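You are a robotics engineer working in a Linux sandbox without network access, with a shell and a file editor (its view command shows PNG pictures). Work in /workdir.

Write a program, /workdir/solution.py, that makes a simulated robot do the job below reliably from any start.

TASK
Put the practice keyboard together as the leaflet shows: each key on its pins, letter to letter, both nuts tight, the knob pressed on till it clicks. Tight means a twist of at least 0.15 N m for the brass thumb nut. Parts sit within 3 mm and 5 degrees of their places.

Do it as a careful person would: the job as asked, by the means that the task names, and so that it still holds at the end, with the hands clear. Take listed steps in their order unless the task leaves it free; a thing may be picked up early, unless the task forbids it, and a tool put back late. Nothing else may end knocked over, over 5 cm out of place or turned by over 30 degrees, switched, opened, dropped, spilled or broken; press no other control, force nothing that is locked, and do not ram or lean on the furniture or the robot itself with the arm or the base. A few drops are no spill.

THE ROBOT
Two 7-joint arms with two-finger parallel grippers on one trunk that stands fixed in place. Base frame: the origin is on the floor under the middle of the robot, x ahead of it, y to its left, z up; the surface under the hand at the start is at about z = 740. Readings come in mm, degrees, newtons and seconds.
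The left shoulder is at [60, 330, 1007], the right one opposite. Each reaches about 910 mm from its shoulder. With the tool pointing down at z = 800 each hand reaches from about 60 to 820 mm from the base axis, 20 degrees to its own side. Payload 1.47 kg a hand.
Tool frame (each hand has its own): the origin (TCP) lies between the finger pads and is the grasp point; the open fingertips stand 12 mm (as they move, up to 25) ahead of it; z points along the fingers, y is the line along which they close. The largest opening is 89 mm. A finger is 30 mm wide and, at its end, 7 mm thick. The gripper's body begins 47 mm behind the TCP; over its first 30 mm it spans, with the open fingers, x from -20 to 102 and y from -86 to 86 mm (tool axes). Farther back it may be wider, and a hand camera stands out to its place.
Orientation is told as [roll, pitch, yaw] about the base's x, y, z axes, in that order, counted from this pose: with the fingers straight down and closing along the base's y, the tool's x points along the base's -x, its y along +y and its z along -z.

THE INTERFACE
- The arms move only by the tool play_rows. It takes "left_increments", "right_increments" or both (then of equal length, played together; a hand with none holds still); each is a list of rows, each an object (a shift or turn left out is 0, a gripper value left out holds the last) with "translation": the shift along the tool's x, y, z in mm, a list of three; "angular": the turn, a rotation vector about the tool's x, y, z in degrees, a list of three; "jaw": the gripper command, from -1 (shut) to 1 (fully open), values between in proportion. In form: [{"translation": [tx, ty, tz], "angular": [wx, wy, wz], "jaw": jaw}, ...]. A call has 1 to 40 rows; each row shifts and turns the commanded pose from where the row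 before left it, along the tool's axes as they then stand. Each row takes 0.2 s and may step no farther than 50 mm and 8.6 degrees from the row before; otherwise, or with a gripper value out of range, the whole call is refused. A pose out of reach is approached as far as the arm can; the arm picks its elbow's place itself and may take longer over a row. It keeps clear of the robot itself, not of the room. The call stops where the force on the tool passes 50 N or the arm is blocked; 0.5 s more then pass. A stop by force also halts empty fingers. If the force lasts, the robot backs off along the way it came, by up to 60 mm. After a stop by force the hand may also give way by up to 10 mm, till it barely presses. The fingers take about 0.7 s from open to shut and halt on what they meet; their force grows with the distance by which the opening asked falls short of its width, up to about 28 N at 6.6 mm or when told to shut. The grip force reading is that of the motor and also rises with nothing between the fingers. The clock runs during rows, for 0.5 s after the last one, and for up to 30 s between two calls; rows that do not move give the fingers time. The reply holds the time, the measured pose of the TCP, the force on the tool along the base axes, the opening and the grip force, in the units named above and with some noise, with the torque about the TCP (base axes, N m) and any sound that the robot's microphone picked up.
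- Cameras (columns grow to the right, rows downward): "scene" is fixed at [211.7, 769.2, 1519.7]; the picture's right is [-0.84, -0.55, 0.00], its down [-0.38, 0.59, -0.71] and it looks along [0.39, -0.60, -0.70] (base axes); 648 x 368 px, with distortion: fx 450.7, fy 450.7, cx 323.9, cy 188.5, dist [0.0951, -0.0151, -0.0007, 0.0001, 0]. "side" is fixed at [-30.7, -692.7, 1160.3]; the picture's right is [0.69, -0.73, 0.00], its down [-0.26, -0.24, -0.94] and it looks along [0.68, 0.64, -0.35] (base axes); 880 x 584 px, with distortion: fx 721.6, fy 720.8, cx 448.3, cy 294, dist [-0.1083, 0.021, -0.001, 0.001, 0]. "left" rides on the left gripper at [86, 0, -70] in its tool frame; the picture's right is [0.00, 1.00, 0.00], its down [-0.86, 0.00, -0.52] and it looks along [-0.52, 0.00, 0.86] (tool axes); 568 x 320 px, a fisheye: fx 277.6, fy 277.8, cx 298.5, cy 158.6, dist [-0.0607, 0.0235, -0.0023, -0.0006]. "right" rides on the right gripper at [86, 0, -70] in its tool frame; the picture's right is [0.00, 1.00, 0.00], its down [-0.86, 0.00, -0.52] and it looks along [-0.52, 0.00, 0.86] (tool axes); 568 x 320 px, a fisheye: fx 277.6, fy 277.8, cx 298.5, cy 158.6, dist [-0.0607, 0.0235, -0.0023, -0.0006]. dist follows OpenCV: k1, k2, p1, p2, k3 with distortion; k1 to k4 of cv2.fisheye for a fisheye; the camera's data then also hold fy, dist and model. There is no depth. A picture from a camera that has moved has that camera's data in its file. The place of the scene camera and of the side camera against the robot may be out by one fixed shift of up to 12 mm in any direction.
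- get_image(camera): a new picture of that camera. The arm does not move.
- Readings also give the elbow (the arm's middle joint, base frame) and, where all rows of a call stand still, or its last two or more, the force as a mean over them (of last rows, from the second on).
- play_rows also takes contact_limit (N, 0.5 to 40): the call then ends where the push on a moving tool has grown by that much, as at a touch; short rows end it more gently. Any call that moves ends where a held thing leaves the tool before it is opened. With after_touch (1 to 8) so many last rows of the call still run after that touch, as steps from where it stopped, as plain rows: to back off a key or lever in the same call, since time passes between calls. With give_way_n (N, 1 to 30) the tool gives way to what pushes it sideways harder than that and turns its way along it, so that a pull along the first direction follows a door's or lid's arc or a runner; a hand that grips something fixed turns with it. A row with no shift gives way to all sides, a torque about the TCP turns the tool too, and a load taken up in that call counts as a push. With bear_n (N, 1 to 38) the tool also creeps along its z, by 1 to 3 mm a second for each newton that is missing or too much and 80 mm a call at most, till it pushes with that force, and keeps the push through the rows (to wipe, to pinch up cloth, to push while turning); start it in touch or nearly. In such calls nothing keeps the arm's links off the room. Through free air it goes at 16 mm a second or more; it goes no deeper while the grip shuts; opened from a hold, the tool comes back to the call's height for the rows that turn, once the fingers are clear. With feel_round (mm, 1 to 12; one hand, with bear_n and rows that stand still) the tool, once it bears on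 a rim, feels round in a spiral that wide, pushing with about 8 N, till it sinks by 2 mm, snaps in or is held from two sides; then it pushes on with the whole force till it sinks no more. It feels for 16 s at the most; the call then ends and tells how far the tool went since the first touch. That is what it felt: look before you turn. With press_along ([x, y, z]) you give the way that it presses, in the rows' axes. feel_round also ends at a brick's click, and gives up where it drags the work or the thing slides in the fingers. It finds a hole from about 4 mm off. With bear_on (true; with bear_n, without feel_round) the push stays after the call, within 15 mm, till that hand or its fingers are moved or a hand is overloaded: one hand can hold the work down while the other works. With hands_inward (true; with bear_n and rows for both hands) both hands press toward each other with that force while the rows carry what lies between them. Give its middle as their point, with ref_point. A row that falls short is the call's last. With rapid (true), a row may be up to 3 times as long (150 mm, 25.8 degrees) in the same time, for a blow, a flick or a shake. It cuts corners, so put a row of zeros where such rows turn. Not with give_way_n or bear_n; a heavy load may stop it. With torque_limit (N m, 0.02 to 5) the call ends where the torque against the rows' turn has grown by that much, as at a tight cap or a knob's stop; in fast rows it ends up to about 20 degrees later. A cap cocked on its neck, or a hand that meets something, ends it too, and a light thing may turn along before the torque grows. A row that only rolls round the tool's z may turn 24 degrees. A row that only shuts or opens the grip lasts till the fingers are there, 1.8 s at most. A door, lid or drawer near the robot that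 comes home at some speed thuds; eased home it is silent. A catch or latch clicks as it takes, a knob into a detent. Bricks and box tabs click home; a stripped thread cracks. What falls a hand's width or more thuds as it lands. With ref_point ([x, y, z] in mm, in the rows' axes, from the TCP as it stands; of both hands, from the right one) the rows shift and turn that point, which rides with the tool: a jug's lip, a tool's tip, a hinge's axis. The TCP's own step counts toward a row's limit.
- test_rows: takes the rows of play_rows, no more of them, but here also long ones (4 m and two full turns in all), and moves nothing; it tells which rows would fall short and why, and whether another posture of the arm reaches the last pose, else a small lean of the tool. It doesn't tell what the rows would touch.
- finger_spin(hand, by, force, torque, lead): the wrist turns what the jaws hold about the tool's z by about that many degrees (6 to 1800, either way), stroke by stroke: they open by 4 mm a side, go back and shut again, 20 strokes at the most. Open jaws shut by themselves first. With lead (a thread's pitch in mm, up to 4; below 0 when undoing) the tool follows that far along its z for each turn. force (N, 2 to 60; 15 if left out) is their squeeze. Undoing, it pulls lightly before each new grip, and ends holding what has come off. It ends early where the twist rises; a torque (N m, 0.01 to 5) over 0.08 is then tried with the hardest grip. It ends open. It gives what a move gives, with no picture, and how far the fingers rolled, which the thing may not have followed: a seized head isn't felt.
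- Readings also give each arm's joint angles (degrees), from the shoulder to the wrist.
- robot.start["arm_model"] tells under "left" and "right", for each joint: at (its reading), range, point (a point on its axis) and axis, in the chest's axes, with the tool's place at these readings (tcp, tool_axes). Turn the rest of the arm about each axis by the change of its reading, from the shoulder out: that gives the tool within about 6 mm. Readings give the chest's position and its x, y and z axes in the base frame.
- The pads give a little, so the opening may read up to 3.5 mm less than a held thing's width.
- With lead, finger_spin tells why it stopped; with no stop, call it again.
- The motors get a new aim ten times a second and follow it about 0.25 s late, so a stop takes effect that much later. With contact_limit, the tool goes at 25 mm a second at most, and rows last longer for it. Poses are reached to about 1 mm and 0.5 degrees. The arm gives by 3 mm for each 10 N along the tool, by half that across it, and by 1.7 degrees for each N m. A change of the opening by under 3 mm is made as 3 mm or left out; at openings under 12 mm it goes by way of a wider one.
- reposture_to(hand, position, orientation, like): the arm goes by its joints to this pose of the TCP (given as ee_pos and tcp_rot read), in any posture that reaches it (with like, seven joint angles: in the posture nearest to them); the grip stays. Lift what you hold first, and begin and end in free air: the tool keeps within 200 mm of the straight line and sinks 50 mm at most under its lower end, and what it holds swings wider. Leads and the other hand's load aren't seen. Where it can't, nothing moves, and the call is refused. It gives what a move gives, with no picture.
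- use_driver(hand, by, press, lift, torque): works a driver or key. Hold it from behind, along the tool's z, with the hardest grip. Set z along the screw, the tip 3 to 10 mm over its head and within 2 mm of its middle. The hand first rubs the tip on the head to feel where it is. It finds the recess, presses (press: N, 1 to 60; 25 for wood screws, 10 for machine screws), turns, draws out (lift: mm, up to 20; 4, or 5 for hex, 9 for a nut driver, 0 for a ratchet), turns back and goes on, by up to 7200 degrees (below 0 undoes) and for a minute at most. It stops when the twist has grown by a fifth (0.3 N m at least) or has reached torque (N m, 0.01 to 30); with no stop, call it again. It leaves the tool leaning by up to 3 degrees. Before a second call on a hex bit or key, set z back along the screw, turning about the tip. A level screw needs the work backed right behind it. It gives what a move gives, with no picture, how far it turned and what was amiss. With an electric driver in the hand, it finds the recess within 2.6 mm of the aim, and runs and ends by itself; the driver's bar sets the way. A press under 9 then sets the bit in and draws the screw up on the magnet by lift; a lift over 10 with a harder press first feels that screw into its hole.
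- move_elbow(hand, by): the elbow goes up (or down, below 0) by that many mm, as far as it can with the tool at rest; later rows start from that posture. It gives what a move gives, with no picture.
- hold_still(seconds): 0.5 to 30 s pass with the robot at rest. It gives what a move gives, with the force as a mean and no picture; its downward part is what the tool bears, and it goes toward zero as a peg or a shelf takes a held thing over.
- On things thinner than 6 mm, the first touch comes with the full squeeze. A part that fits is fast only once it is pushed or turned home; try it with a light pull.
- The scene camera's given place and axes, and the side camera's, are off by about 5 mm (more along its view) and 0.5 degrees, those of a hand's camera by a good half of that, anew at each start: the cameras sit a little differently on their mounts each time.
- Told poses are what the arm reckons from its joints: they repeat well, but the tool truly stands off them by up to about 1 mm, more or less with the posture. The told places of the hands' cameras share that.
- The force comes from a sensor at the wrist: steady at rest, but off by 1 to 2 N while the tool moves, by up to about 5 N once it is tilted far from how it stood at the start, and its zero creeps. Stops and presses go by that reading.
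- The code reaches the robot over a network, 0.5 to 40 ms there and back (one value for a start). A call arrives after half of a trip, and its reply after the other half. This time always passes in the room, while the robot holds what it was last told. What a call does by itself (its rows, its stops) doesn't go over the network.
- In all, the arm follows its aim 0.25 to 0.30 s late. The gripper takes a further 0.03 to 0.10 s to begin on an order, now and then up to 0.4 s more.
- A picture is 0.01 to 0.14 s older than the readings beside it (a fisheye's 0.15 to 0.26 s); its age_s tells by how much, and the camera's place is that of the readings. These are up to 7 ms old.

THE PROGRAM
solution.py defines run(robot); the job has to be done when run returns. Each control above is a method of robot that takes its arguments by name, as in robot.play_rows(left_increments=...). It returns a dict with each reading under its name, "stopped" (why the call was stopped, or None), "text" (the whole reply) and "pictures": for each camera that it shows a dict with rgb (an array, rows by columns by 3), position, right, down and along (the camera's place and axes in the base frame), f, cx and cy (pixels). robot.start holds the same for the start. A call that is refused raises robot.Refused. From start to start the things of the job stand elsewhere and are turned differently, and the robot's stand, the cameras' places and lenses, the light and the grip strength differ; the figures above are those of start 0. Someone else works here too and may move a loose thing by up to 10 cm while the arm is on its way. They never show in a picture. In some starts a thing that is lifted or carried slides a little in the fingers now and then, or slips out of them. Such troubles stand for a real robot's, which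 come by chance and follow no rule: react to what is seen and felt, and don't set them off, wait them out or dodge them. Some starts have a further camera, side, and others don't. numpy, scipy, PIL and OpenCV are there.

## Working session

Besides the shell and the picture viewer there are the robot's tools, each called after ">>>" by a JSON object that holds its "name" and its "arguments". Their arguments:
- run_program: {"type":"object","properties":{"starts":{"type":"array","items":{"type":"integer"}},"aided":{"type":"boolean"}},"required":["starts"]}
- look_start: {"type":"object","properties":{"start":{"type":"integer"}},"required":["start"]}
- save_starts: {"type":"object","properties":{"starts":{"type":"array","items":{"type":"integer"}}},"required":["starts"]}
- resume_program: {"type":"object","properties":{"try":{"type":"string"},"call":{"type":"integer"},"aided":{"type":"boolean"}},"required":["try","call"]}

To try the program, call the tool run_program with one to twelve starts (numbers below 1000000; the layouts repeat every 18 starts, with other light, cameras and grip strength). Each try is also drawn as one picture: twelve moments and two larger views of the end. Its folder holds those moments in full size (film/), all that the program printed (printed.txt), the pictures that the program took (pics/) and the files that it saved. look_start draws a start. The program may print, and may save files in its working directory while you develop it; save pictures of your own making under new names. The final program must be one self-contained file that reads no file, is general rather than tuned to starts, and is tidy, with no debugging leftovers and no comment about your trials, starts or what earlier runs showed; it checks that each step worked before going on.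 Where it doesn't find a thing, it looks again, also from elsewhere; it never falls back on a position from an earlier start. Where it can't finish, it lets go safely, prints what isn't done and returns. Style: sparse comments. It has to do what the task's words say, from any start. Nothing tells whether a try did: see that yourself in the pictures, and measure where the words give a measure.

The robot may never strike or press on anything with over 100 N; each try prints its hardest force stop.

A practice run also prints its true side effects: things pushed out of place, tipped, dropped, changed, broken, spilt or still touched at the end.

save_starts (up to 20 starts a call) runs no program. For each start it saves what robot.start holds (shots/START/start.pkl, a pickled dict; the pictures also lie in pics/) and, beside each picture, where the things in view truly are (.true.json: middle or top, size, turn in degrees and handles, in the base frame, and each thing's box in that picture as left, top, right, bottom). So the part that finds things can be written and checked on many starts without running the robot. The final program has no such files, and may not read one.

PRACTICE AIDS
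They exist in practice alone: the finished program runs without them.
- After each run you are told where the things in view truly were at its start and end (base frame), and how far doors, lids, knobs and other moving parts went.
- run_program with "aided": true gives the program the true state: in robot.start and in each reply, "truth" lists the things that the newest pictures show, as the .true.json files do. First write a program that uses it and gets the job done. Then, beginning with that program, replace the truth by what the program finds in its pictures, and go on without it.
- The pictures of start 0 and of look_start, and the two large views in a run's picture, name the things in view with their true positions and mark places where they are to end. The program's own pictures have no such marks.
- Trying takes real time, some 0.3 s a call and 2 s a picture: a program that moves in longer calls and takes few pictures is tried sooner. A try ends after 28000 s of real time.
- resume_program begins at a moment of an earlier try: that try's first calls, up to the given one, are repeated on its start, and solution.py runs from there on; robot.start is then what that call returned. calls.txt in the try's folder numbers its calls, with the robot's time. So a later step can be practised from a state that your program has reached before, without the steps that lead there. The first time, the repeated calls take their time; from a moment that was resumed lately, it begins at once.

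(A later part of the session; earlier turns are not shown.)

View /tmp/a.png

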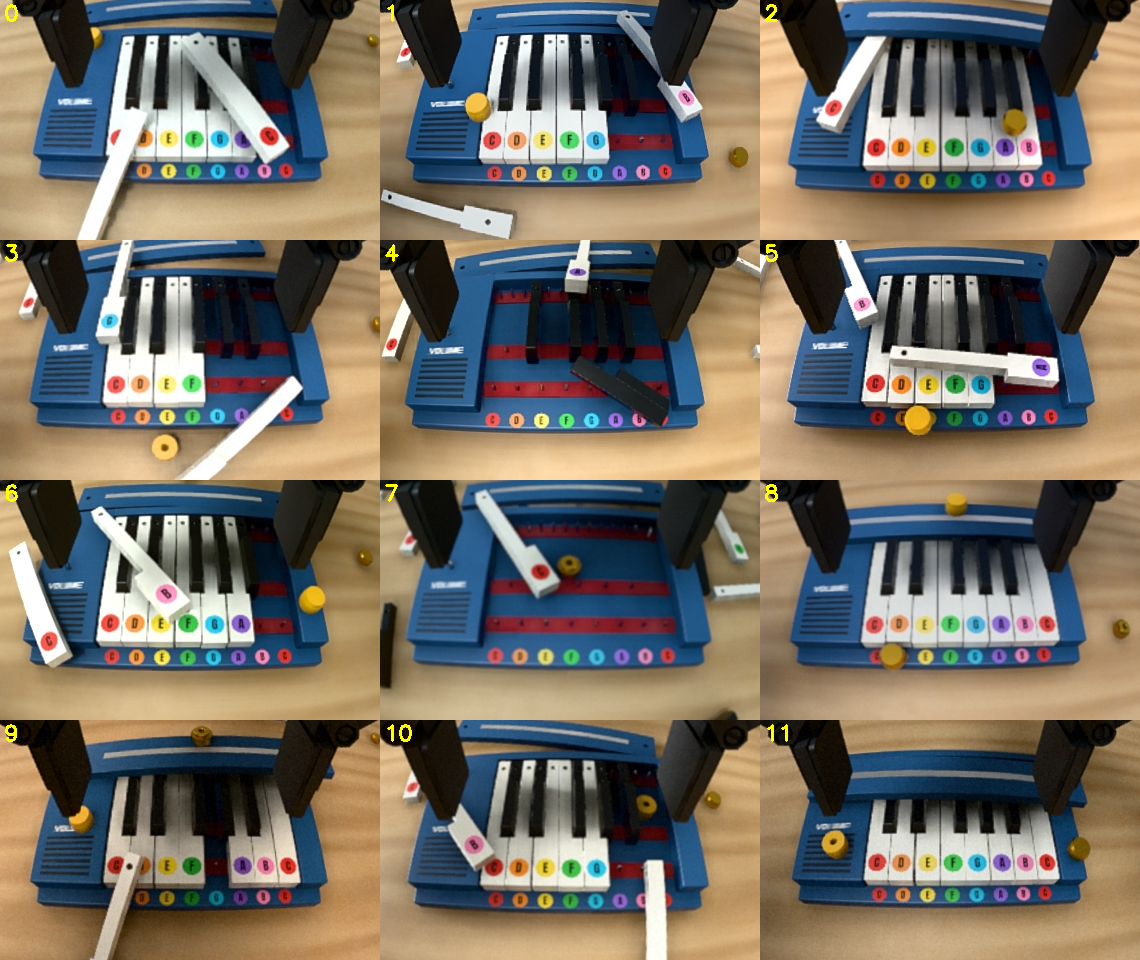

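```bash
cd /workdir/dev; ls; wc -l p*.py; cat p1_core.py
```

```text
ba.pkl
ba.py
bak
bak2
bak3
bases.pkl
brief.sh
dv.py
e1.py
e2.py
e3.py
e4.py
e5.py
ed.py
fing.py
geo.py
harness.py
k1.py
mk.sh
mont.py
old_p5.txt
ov.py
p1_core.py
p2_fit.py
p3_parts.py
p4_plan.py
p5_job.py
sol.py
t_col.py
t_find.py
t_plan.py
vlib.py
x_base.py
x_drop.py
x_hand.py
x_nut.py
xlib.py
   438 p1_core.py
   221 p2_fit.py
   500 p3_parts.py
   262 p4_plan.py
   722 p5_job.py
  2143 total
"""Puts the practice keyboard together: black keys, white keys, top panel, nuts, knob."""
import contextlib
import itertools
import math

import cv2
import numpy as np
from scipy.spatial import ConvexHull
from scipy.spatial.transform import Rotation

TABLE = 740.0
UP = np.array([0.0, 0.0, 1.0])
DOWN = np.diag([-1.0, 1.0, -1.0])
UPPER_ARM, FOREARM, FOREARM_SKEW, WRIST_LENGTH, WRIST_OFFSET = 297.7, 351.2, 12.75, 246.9, 76.0
FOLDED = 500.0


class Trouble(Exception):
    """A step did not come out as meant."""


# ---------------------------------------------------------------- poses

def turn(vector):
    return Rotation.from_rotvec(vector, degrees=True).as_matrix()


def turn_of(matrix):
    return Rotation.from_matrix(matrix).as_rotvec(degrees=True)


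def frame(position=(0, 0, 0), axes=None):
    pose = np.eye(4)
    pose[:3, 3] = position
    if axes is not None:
        pose[:3, :3] = axes
    return pose


def flat(x, y, z, yaw):
    return frame((x, y, z), turn([0, 0, yaw]))


def tool(position, yaw, lean=(0, 0)):
    return frame(position, turn([lean[0], lean[1], 0]) @ turn([0, 0, yaw]) @ DOWN)


def split(pose):
    """The yaw and lean that tool() makes this pose from."""
    axis = np.cross(-UP, pose[:3, 2])
    size = np.linalg.norm(axis)
    lean = axis * math.degrees(math.atan2(size, -pose[2, 2])) / max(size, 1e-9)
    level = turn(-lean) @ pose[:3, :3] @ DOWN
    return math.degrees(math.atan2(level[1, 0], level[0, 0])), lean[:2]


def inverse(pose):
    return np.linalg.inv(pose)


def apply(pose, points):
    return np.asarray(points, float) @ pose[:3, :3].T + pose[:3, 3]


def nudged(pose, change):
    return pose @ frame(change[:3], turn(change[3:6]))


def difference(pose, other):
    """The change that nudges one pose into the other."""
    change = inverse(pose) @ other
    return np.r_[change[:3, 3], turn_of(change[:3, :3])]


def within(change, mm, degrees):
    return np.linalg.norm(change[:3]) <= mm and np.linalg.norm(change[3:6]) <= degrees


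def shifted(pose, by):
    return frame(by) @ pose


def raised(pose, by):
    return shifted(pose, (0, 0, by))


def backed(pose, by):
    return pose @ frame((0, 0, -by))


def yaw_of(pose):
    return math.degrees(math.atan2(pose[1, 0], pose[0, 0]))


def wrap(angle):
    return (angle + 180.0) % 360.0 - 180.0


def tip_length(opening):
    return math.sqrt(55.0 ** 2 - ((opening - 17.0) / 2) ** 2) - 29.8


# ---------------------------------------------------------------- cameras

MOUNT = frame((86.0, 0.0, -70.0), turn([0, -31.15, 0]) @ turn([0, 0, 90]))


class View:
    """One picture, with its lens and the pose it was taken from."""

    def __init__(self, picture, hand=None, opening=None, mount=None, tool_pose=None):
        self.rgb = np.asarray(picture["rgb"], np.float32)
        self.focal = np.array([picture["f"], picture.get("fy", picture["f"])], float)
        self.centre = np.array([picture["cx"], picture["cy"]], float)
        self.dist = np.r_[picture.get("dist", ()), np.zeros(5)]
        self.fisheye = picture.get("model") == "fisheye"
        axes = np.stack([picture["right"], picture["down"], picture["along"]], 1)
        self.told = frame(picture["position"], Rotation.from_matrix(axes).as_matrix())
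        self.hand, self.opening, self.masks = hand, opening, {}
        self.tool = self.told @ inverse(MOUNT) if tool_pose is None else tool_pose
        self.pose = self.told if mount is None else nudged(self.told, mount)

    def pixels(self, points, pose=None):
        x, y, z = np.moveaxis(apply(inverse(self.pose if pose is None else pose), points), -1, 0)
        k = self.dist
        if self.fisheye:
            r = np.hypot(x, y) + 1e-9
            t = np.minimum(np.arctan2(r, z), 1.6)
            q = t * t
            scale = t * (1 + q * (k[0] + q * (k[1] + q * (k[2] + q * k[3])))) / r
            u, v = x * scale, y * scale
        else:
            z = np.maximum(z, 1e-3)
            x, y = np.clip(x / z, -1.3, 1.3), np.clip(y / z, -1.3, 1.3)
            q = x * x + y * y
            scale = 1 + q * (k[0] + q * (k[1] + q * k[4]))
            u = x * scale + 2 * k[2] * x * y + k[3] * (q + 2 * x * x)
            v = y * scale + 2 * k[3] * x * y + k[2] * (q + 2 * y * y)
        return np.stack([u, v], -1) * self.focal + self.centre

    def sample(self, pixels, image=None, how=cv2.INTER_LINEAR):
        grid = np.asarray(pixels, np.float32)
        rows = grid.reshape(1, -1, 2) if grid.ndim == 2 else grid
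        found = cv2.remap(self.rgb if image is None else image, rows, None, how)
        return found[0] if grid.ndim == 2 else found

    def clear(self, grow=2):
        """Mask of the pixels that show neither the fingers nor the lens's rim."""
        key = (grow, self.pose.tobytes())
        if key not in self.masks:
            v, u = np.ogrid[:self.rgb.shape[0], :self.rgb.shape[1]]
            mask = (np.hypot(u - self.centre[0], v - self.centre[1]) < 0.98 * self.focal[0]).astype(np.uint8)
            mask[[0, -1]] = mask[:, [0, -1]] = 0
            for side, block in itertools.product((-1, 1), finger_blocks(self.opening)):
                corners = self.pixels(apply(self.tool, block * (1, side, 1)))
                cv2.fillConvexPoly(mask, cv2.convexHull(np.round(corners).astype(np.int32)), 0)
            self.masks[key] = cv2.erode(mask, np.ones((2 * grow + 1,) * 2, np.uint8))
        return self.masks[key]

    def from_above(self, area, z, step, image=None):
        """The plane at height z as a picture whose rows run along x and columns along y."""
        x, y = np.mgrid[area[0]:area[1]:step, area[2]:area[3]:step]
        pixels = self.pixels(np.stack([x, y, np.full(x.shape, float(z))], -1))
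        seen = self.sample(pixels, self.clear(4 if self.hand else 1), cv2.INTER_NEAREST) > 0
        return self.sample(pixels, image), seen


def box(xs, ys, zs):
    return np.array(list(itertools.product(xs, ys, zs)), float)


def finger_blocks(opening):
    half, tip = opening / 2, tip_length(opening)
    return [box((-15, 15), (half, half + 7), (tip - 42, tip)),
            box((-10, 10), (half, half + 13), (tip - 42, tip - 18)),
            np.vstack([box((-15, 15), (half - 1, half + 18), (tip - 40,)),
                       box((-15, 15), (half - 10, half + 55), (tip - 75,))])]


# ---------------------------------------------------------------- arms

class Arm:
    def __init__(self, robot, name):
        self.robot, self.name = robot, name
        self.side = 1 if name == "left" else -1
        self.reply = robot.start
        point = robot.start["arm_model"][name]["point"][1]
        self.shoulder = np.array(robot.start["chest position"]) + point
        self.mount, self.home = np.zeros(6), tool((320, 340 * self.side, 1090), 28 * self.side)
        self.parked, self.clicked, self.balked = False, False, []
        self.resync()

    def call(self, control, **arguments):
        try:
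            self.reply = getattr(self.robot, control)(**arguments)
        except self.robot.Refused as refusal:
            raise Trouble(f"{control} was refused: {refusal}")
        sounds = self.reply["text"].partition("heard:")[2].partition("\n")[0]
        self.clicked |= "snap" in sounds or "click" in sounds
        return self.reply["stopped"]

    def read(self, what):
        return np.array(self.reply[f"{self.name}_{what}"], float)

    @property
    def pose(self):
        axes = Rotation.from_euler("xyz", self.read("tcp_rot"), degrees=True).as_matrix()
        return frame(self.read("ee_pos"), axes @ DOWN)

    @property
    def opening(self):
        return float(self.read("gripper_width"))

    @property
    def load(self):
        return np.r_[self.read("ft_force"), self.read("moment")]

    def resync(self):
        self.aim, self.trust = self.pose, 1
        self.wind = self.winding(self.aim, self.read("joint angles")[6] + 180)

    def bearing(self, position):
        return math.degrees(math.atan2(position[1] - self.shoulder[1], position[0] - self.shoulder[0]))

    def winding(self, pose, near=180):
        """The tool's yaw against the arm's bearing; the last joint allows 5 to 355."""
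        bearing = np.arctan2(pose[..., 1, 3] - self.shoulder[1], pose[..., 0, 3] - self.shoulder[0])
        yaw = np.arctan2(-pose[..., 0, 1] - pose[..., 1, 0], pose[..., 1, 1] - pose[..., 0, 0])
        return near + wrap(self.side * np.degrees(yaw - bearing) - near)

    def wrist(self, pose):
        """The way from the shoulder to the wrist at this pose."""
        z = pose[..., :3, 2]
        behind = pose[..., :3, 3] - WRIST_LENGTH * z - self.shoulder
        across = behind - (behind * z).sum(-1, keepdims=True) * z
        return behind - WRIST_OFFSET * across / np.linalg.norm(across, axis=-1, keepdims=True)

    def slack(self, pose):
        """How many mm the arm could still stretch at this pose; it bends no further than to FOLDED."""
        return UPPER_ARM + FOREARM - np.linalg.norm(self.wrist(pose), axis=-1)

    def bend(self, pose):
        """How many degrees the hand is bent down from the forearm; at 0 the wrist flips over."""
        wrist, z = self.wrist(pose), pose[..., :3, 2]
        length, level = np.linalg.norm(wrist, axis=-1), np.linalg.norm(wrist[..., :2], axis=-1)
        slope = np.arccos(np.clip((length ** 2 + FOREARM ** 2 - UPPER_ARM ** 2) / (2 * length * FOREARM), -1, 1))
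        slope += math.radians(FOREARM_SKEW) - np.arctan2(wrist[..., 2], level)
        return np.degrees(np.arcsin(-z[..., 2] * np.cos(slope) - (z * wrist)[..., :2].sum(-1) / level * np.sin(slope)))

    def within_reach(self, pose, slack=6):
        """The pose, leant outward or inward as far as the arm needs it."""
        outward = math.radians(self.bearing(pose[:3, 3]))
        more = turn([math.sin(outward), -math.cos(outward), 0])
        pose = pose.copy()
        for _ in range(60):
            now = self.slack(pose)
            if slack <= now <= FOLDED - 15:
                break
            pose[:3, :3] = (more if now < slack else more.T) @ pose[:3, :3]
        return pose

    def rows(self, poses, step=48.0, angle=8.3):
        rows, last = [], self.aim
        for pose in poses:
            shift = pose[:3, 3] - last[:3, 3]
            spin = turn_of(last[:3, :3].T @ pose[:3, :3])
            count = max(1, math.ceil(np.linalg.norm(shift) / step), math.ceil(np.linalg.norm(spin) / angle))
            for i in range(count):
                axes = last[:3, :3] @ turn(spin * i / count)
                rows.append({"translation": (axes.T @ shift / count).tolist(), "angular": (spin / count).tolist()})
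            last = pose
        return rows

    def play(self, rows, **options):
        return self.call("play_rows", **{self.name + "_increments": rows}, **options)

    def follow(self, poses, step=48.0, opening=None):
        """Moves through free air."""
        rows = self.rows(poses, step)
        if opening is not None:
            rows[0]["jaw"] = jaw_for(opening)
        for first in range(0, len(rows), 40):
            stopped = self.play(rows[first:first + 40])
            if self.hindered():
                self.balk([self.aim] + poses)
            if stopped:
                self.resync()
                raise Trouble(f"the {self.name} arm was stopped: {stopped}")
        self.aim = poses[-1].copy()
        self.wind = self.winding(self.aim, self.read("joint angles")[6] + 180)
        if self.astray():
            self.rest()
            if self.astray():
                self.resync()
                raise Trouble(f"the {self.name} arm fell short")

    def hindered(self):
        return "out of reach" in self.reply["text"] or "leant on" in self.reply["text"]

    def balk(self, poses):
        """Backs away along a path whose end the arm could not get to, and remembers the place."""
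        self.resync()
        self.balked.append((poses[-1][:2, 3], 50))
        here = np.argmin([np.linalg.norm(difference(self.aim, pose)) for pose in poses])
        self.play(self.rows(poses[max(here - 1, 0)::-1][:6])[:40])
        self.resync()
        raise Trouble(f"a place was out of the {self.name} arm's reach")

    def shuns(self, poses):
        return sum(np.linalg.norm(poses[..., :2, 3] - place, axis=-1) < radius for place, radius in self.balked)

    def error(self):
        return difference(self.aim, self.pose)

    def astray(self):
        return not within(self.error(), 6, 2)

    def sweep(self, start, goal, wind):
        """Poses from start to goal that turn the wrist the way it can go; also the final winding."""
        end = self.winding(goal, wind)
        if not -6 <= end <= 366:
            end %= 360
        lean, lean_end = split(start)[1], split(goal)[1]
        shift = goal[:3, 3] - start[:3, 3]
        yaw_change = self.side * (end - wind) + self.bearing(goal[:3, 3]) - self.bearing(start[:3, 3])
        count = math.ceil(max(np.linalg.norm(shift) / 45, (abs(yaw_change) + np.linalg.norm(lean_end - lean)) / 7.3))
        poses = []
        for part in np.r_[0.35, 1:count, count - 0.35] / count if count > 1 else []:
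            position = start[:3, 3] + shift * part
            yaw = self.bearing(position) + self.side * (wind + (end - wind) * part)
            poses.append(self.within_reach(tool(position, yaw, lean + (lean_end - lean) * part), 4))
        return poses + [goal], end

    def path(self, goals):
        poses, last, wind = [], self.aim, self.wind
        for goal in goals:
            more, wind = self.sweep(last, goal, wind)
            poses += more
            last = goal
        return poses

    def move(self, *goals, **options):
        self.follow(self.path(goals), **options)

    def settle(self, goal):
        """Moves to a pose nearby and corrects till the readings agree with it."""
        self.move(goal)
        for _ in range(3):
            error = difference(self.pose, goal)
            if within(error * (1, 1, 0.4, 0.5, 0.5, 1), 0.35, 0.17):
                break
            self.follow([nudged(self.aim, 0.85 * error)])

    def touch(self, goal, limit, step):
        """Goes straight to the goal unless it meets something; tells how many mm were left."""
        start, way = self.aim, goal[:3, 3] - self.aim[:3, 3]
        rows = self.rows([goal], max(step, np.linalg.norm(way) / 39))
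        if not self.play(rows, contact_limit=limit):
            if self.hindered():
                self.balk([start, goal])
            self.aim = goal.copy()
            return 0.0
        part = np.clip((self.pose[:3, 3] - start[:3, 3]) @ way / (way @ way), 0, 1)
        self.aim = frame(start[:3, 3] + part * way, start[:3, :3] @ turn(part * turn_of(start[:3, :3].T @ goal[:3, :3])))
        return max(0.01, (1 - part) * float(np.linalg.norm(way)))

    def bear(self, rows, force):
        """Plays rows while pushing along the tool."""
        stopped = self.play(rows, bear_n=force)
        self.resync()
        if stopped:
            raise Trouble(f"the {self.name} arm was stopped: {stopped}")

    def unwind(self):
        """Turns the wrist away from its end stop, if it stands near it."""
        angle = self.read("joint angles")[6]
        if abs(angle) > 160:
            self.follow([frame(self.aim[:3, 3], turn([0, 0, -math.copysign(25, angle) * self.side]) @ self.aim[:3, :3])])

    def unflip(self):
        """Takes an arm whose shoulder or wrist has flipped over back to its usual posture, high over the table."""
        angles = self.read("joint angles")
        if angles[5] < 0 or max(abs(angles[[0, 2, 4]])) > 120:
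            position = [460.0, 200.0 * self.side, 1040.0]
            up = self.within_reach(raised(self.aim, max(0, 960 - self.aim[2, 3])))
            self.play(self.rows([up, frame(position, self.aim[:3, :3])])[:40])
            self.call("reposture_to", hand=self.name, position=position, orientation=[0, 0, 90 * self.side],
                      like=[0, 0, 0, 105, 0, 75, -70])
            log('unflip', angles, self.read("joint angles"), self.pose[:3, 3])  #dev
            self.balked = []
            self.resync()
            self.lift_elbow()

    def lift_elbow(self):
        """Brings an elbow that has swung out to a side back up, clear of what stands round the table."""
        line = self.aim[:3, 3] - WRIST_LENGTH * self.aim[:3, 2] - self.shoulder
        line /= np.linalg.norm(line)
        out = self.read("elbow") - self.shoulder
        out -= (out @ line) * line
        top = np.linalg.norm(out) * np.linalg.norm(line[:2])
        if out[2] < 0.87 * top and top - out[2] > 10:
            before = (self.pose, self.read("elbow"), self.read("joint angles"))  #dev
            with contextlib.suppress(Trouble):
                self.call("move_elbow", hand=self.name, by=float(top - out[2]))
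            log('elbow', round(top - out[2]), before[1], self.read("elbow"), before[2][6], self.read("joint angles")[6], difference(before[0], self.pose), self.reply['stopped'])  #dev
            self.resync()

    def grip(self, opening):
        for _ in range(3):
            if not self.play([{"jaw": jaw_for(opening)}]):
                break
            self.resync()
        return self.opening

    def rest(self):
        """Waits till the arm stands; the commanded pose is the running mean of what the readings then say of it."""
        self.call("hold_still", seconds=0.5)
        if not self.astray():
            self.trust = min(self.trust + 1, 8)
            self.aim = nudged(self.aim, self.error() / self.trust)

    def look(self):
        self.rest()
        picture = self.robot.get_image(camera=self.name)["pictures"][self.name]
        return View(picture, self.name, self.opening, self.mount, self.pose)

    def eye_on(self, target, distance, yaw, pitch=0.0, most=270):
        """The tool pose from which the hand's camera looks at a point."""
        for more in range(0, 90, 5):
            pose = frame(target, turn([0, 0, yaw + self.side * more]) @ turn([0, pitch, 0]) @ DOWN @ MOUNT[:3, :3])
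            pose = pose @ frame((0, 0, -distance)) @ inverse(MOUNT)
            if 15 < self.winding(pose) < most:
                break
        return self.within_reach(pose)


def jaw_for(opening):
    return float(np.clip(opening / 44.5 - 1, -1, 1))
```

```bash
cd /workdir/dev; cat p2_fit.py
```

```text
# ---------------------------------------------------------------- fitting outlines to pictures

class Outline:
    """Points on a thing's edges, each with the way out of the thing and the colour step across the edge."""

    def __init__(self):
        self.points, self.tangents, self.outward, self.step = (np.zeros((0, 3)) for _ in range(4))
        self.tags = np.zeros(0, str)

    def add(self, points, tangents, outward, step, tag):
        count = len(points)
        for name, value in (("points", points), ("tangents", tangents), ("outward", outward), ("step", step)):
            setattr(self, name, np.vstack([getattr(self, name), np.broadcast_to(value, (count, 3))]))
        self.tags = np.r_[self.tags, np.broadcast_to(tag, count)]
        return self

    def line(self, a, b, step, tag="", spacing=4.0, outward=None):
        """Seen from above, the thing lies to the left of the way from a to b."""
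        a, b = np.array(a, float), np.array(b, float)
        length = np.linalg.norm(b - a)
        along = (b - a) / length
        count = max(1, round(length / spacing))
        inset = min(1.0, length / 4)
        places = inset + (np.arange(count) + 0.5) / count * (length - 2 * inset)
        outward = np.cross(along, UP) if outward is None else outward
        return self.add(a + places[:, None] * along, along, outward, step, tag)

    def ring(self, centre, radius, step, tag="", count=16):
        angles = np.arange(count) * 2 * np.pi / count
        outward = np.stack([np.cos(angles), np.sin(angles), 0 * angles], 1)
        return self.add(np.array(centre) + radius * outward, np.cross(UP, outward), outward, step, tag)

    def loop(self, corners, z, step, tag="", spacing=4.0):
        for a, b in zip(corners, corners[1:] + corners[:1]):
            if math.dist(a, b) > 1:
                self.line((*a, z), (*b, z), step, tag, spacing)
        return self

    def join(self, other, shift=0.0):
        return self.add(other.points + shift, other.tangents, other.outward, other.step, other.tags)

    def moved(self, pose):
        axes = pose[:3, :3].T
        return Outline().add(apply(pose, self.points), self.tangents @ axes, self.outward @ axes, self.step, self.tags)

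    def only(self, keep):
        part = Outline()
        for name in vars(self):
            setattr(part, name, getattr(self, name)[keep])
        return part


def find_edges(view, camera, pose, outline, reach, clear):
    """Looks across each projected point, up to reach pixels, for the expected colour step."""
    pixels = view.pixels(apply(pose, outline.points), camera)
    along = view.pixels(apply(pose, outline.points + 0.2 * outline.tangents), camera) - pixels
    out = view.pixels(apply(pose, outline.points + 0.2 * outline.outward), camera) - pixels
    along /= np.linalg.norm(along, axis=1, keepdims=True) + 1e-9
    normal = along[:, ::-1] * (1, -1)
    normal *= np.where((normal * out).sum(1) < 0, -1, 1)[:, None]
    offsets = np.arange(-reach - 1.25, reach + 1.26, 0.25)
    grid = pixels[:, None] + offsets[None, :, None] * normal[:, None]
    colour = sum(view.sample(grid + side * along[:, None], how=cv2.INTER_CUBIC) for side in (-0.7, 0, 0.7)) / 3
    level = (colour * outline.step[:, None]).sum(2)
    drop = level[:, :-8] - level[:, 8:]
    offsets = offsets[4:-4]
    peaks = (drop[:, 1:-1] >= drop[:, :-2]) & (drop[:, 1:-1] > drop[:, 2:])
    merit = np.where(peaks, drop[:, 1:-1] * (1 - 0.35 * (offsets[1:-1] / reach) ** 2), 0)
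    best = merit.argmax(1) + 1
    row = np.arange(len(best))
    before, top, after = drop[row, best - 1], drop[row, best], drop[row, best + 1]
    offset = offsets[best] + 0.125 * np.clip((before - after) / np.minimum(before - 2 * top + after, -1e-6), -1, 1)
    found = pixels + offset[:, None] * normal
    seen = view.sample(pixels, clear, cv2.INTER_NEAREST) > 0
    strong = seen & (merit.max(1) > 7) & (view.sample(found, clear, cv2.INTER_NEAREST) > 0)
    return found, normal, strong, seen


class Fit:
    """Adjusts numbers so that outlines fall on edges; layout(numbers) gives (camera, pose) for each shot."""

    def __init__(self, shots, layout, spread, reaches, start=None):
        spread = np.array(spread, float)
        masks = [view.clear() for view, _ in shots]
        x = np.zeros(len(spread)) if start is None else np.array(start, float)

        def misses(numbers):
            return np.concatenate([((view.pixels(apply(pose, outline.points), camera) - found) * normal).sum(1)
                                   for (view, outline), (camera, pose), (found, normal, _, _)
                                   in zip(shots, layout(numbers), edges)])

        for reach in reaches:
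            edges = [find_edges(view, camera, pose, outline, reach, mask)
                     for (view, outline), (camera, pose), mask in zip(shots, layout(x), masks)]
            strong = np.concatenate([edge[2] for edge in edges])
            miss = misses(x)
            slope = np.stack([(misses(x + 0.01 * unit) - miss) / 0.01 for unit in np.eye(len(x))], 1)
            change = np.zeros(len(x))
            for scale in np.geomspace(reach, max(0.3, reach / 7), 6):
                weight = strong / (1 + ((miss + slope @ change) / scale) ** 2) ** 2 / max(0.35, reach / 5) ** 2
                stiffness = slope.T @ (weight[:, None] * slope) + np.diag(spread ** -2.0)
                change = -np.linalg.solve(stiffness, slope.T @ (weight * miss) + x / spread ** 2)
            x = x + change
        self.x = x
        self.miss = misses(x)
        self.seen = np.concatenate([edge[3] for edge in edges])
        self.strong, self.good = strong, strong & (np.abs(self.miss) < 0.8)
        self.tags = np.concatenate([outline.tags for _, outline in shots])
        self.doubt = np.sqrt(np.diag(np.linalg.inv(stiffness)))

    def share(self, *tags):
        chosen = self.seen & (np.isin(self.tags, tags) if tags else True)
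        return self.good[chosen].sum() / max(chosen.sum(), 1)

    def count(self, *tags):
        return int((self.good & (np.isin(self.tags, tags) if tags else True)).sum())


def fit_pose(views, outline, pose, spread, reaches):
    """The pose of a thing; spread tells how far each of its six numbers may be out."""
    fit = Fit([(view, outline) for view in views], lambda x: [(view.pose, nudged(pose, x)) for view in views],
              spread, reaches)
    fit.pose = nudged(pose, fit.x)
    return fit


# ---------------------------------------------------------------- the keyboard's base
# Its frame: x from the low keys to the high ones, y toward the back, z up from the table.

PITCH, LOW_C_X = 23.5, -60.0
DOT_Y, WHITE_PIN_Y, BLACK_PIN_Y, REAR_PIN_Y = -83.0, -52.0, -10.0, 64.0
FLOOR_Z, FELT_Z, SEAT_Z, DECK_Z = 20.0, 21.4, 22.0, 39.5
BASE_X, BASE_Y, WELL_X, WELL_Y = (-149.7, 147.3), (-93.0, 89.0), (-72.5, 117.0), (-76.0, 77.0)
NOTES = ("low C", "D", "E", "F", "G", "A", "B", "high C")
DOT_COLOURS = ((205, 40, 35), (235, 135, 40), (225, 205, 50), (50, 165, 70), (50, 175, 220), (150, 105, 215),
               (235, 150, 200), (205, 40, 35))
BRIGHT = np.array([0.3, 0.59, 0.11])
REDDER = np.array([0.7, 0.0, -0.7])


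def base_outline(felts):
    outline = Outline()
    for i in range(8):
        outline.ring((LOW_C_X + i * PITCH, DOT_Y, FLOOR_Z), 7.1, (0.65, 0.5, -0.2), "dot")
    for i in range(7):
        y = -66.45 + 6.48 * i
        outline.line((-137, y - 1.5, DECK_Z), (-88, y - 1.5, DECK_Z), -BRIGHT, "slot", 10)
        outline.line((-88, y + 1.5, DECK_Z), (-137, y + 1.5, DECK_Z), -BRIGHT, "slot", 10)
    if felts:
        for y in (WHITE_PIN_Y, BLACK_PIN_Y, REAR_PIN_Y):
            outline.line((-50, y - 8.15, FELT_Z), (100, y - 8.15, FELT_Z), REDDER, "felt", 8)
        for y in (WHITE_PIN_Y, BLACK_PIN_Y):
            outline.line((100, y + 8.15, FELT_Z), (-50, y + 8.15, FELT_Z), REDDER, "felt", 8)
    return outline


def spot_base(view):
    """A rough pose of the base from its row of coloured dots, or None."""
    area, step = (330, 800, -400, 500), 1.5
    picture, seen = view.from_above(area, TABLE + FLOOR_Z, step)
    red, green, blue = np.moveaxis(np.log(picture + 20), -1, 0)
    rim = np.zeros((17, 17), np.float32)
    cv2.circle(rim, (8, 8), 7, 1)
    around = lambda image: cv2.filter2D(image, -1, rim / rim.sum())
    within = lambda image: cv2.GaussianBlur(image, (0, 0), 2)
    warm = np.log(picture[..., 0] + picture[..., 1] + 30)
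    dot = np.clip(within(warm) - around(warm), -0.3, 0.6) * np.clip(around(blue - red) * 3, 0, 1) * seen
    tint = np.clip(within(blue - green), -0.5, 0.5) * np.clip(dot, 0, None)
    best = (2.2, None)
    for yaw in np.arange(-135, -44.9, 1.5):
        along = turn([0, 0, yaw])[:2, 0] * PITCH / step
        total = 0
        for i, sign in enumerate((0, -1, -1, -1, 0, 1, 1, 0)):
            rows, columns = (i - 3.5) * along
            move = np.float32([[1, 0, -columns], [0, 1, -rows]])
            total = total + cv2.warpAffine((dot + sign * tint).astype(np.float32), move, dot.shape[::-1])
        row, column = np.unravel_index(total.argmax(), total.shape)
        if total[row, column] > best[0]:
            middle = flat(area[0] + row * step, area[2] + column * step, TABLE, yaw)
            best = (total[row, column], middle @ frame((-LOW_C_X - 3.5 * PITCH, -DOT_Y, 0)))
    return best[1]


def locate_base(view, felts=True):
    """The base as one picture shows it, whether or not that camera is calibrated."""
    pose = spot_base(view)
    if pose is None:
        return None
    outline = base_outline(felts)
    pose = fit_pose([view], outline.only(outline.tags != "slot"), pose, (6, 6, 6, 0.3, 0.3, 2), (5, 4, 3, 2)).pose
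    fit = fit_pose([view], outline, pose, (3, 3, 3, 0.3, 0.3, 1), (2, 1.5, 1.5))
    return fit if fit.count("dot") > 60 and fit.share() > 0.55 else None


def calibrate(views, fits):
    """A hand camera's offset on its mount and the base's pose, from views of the base at several yaws."""
    first = fits[0].pose
    base = flat(first[0, 3], first[1, 3], TABLE, yaw_of(first))
    place = lambda x: base @ flat(x[6], x[7], x[8], x[9])
    marks = box((-60, 105), (-83, 64), (20,))
    spread = np.array([4, 4, 5, 0.4, 0.4, 0.4, 20, 20, 0.3, 5])

    def apart(x):
        gaps = [apply(inverse(nudged(view.told, x)) @ place(x), marks) - apply(inverse(view.pose) @ fit.pose, marks)
                for view, fit in zip(views, fits)]
        return np.r_[np.ravel(gaps) / 0.5, x / spread]

    x = np.zeros(10)
    for _ in range(3):
        miss = apart(x)
        slope = np.stack([(apart(x + 0.01 * unit) - miss) / 0.01 for unit in np.eye(10)], 1)
        x = x - np.linalg.lstsq(slope, miss, rcond=None)[0]
    wobble = np.tile([0.1, 0.1, 0.15], len(views))
    layout = lambda x: [(shifted(nudged(view.told, x), x[10 + 3 * i:13 + 3 * i]), place(x))
                        for i, view in enumerate(views)]
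    fit = Fit([(view, base_outline(True)) for view in views], layout, np.r_[spread, wobble], (2, 1.5, 1.5),
              np.r_[x, 0 * wobble])
    fit.mount, fit.pose = fit.x[:6], place(fit.x)
    return fit
```

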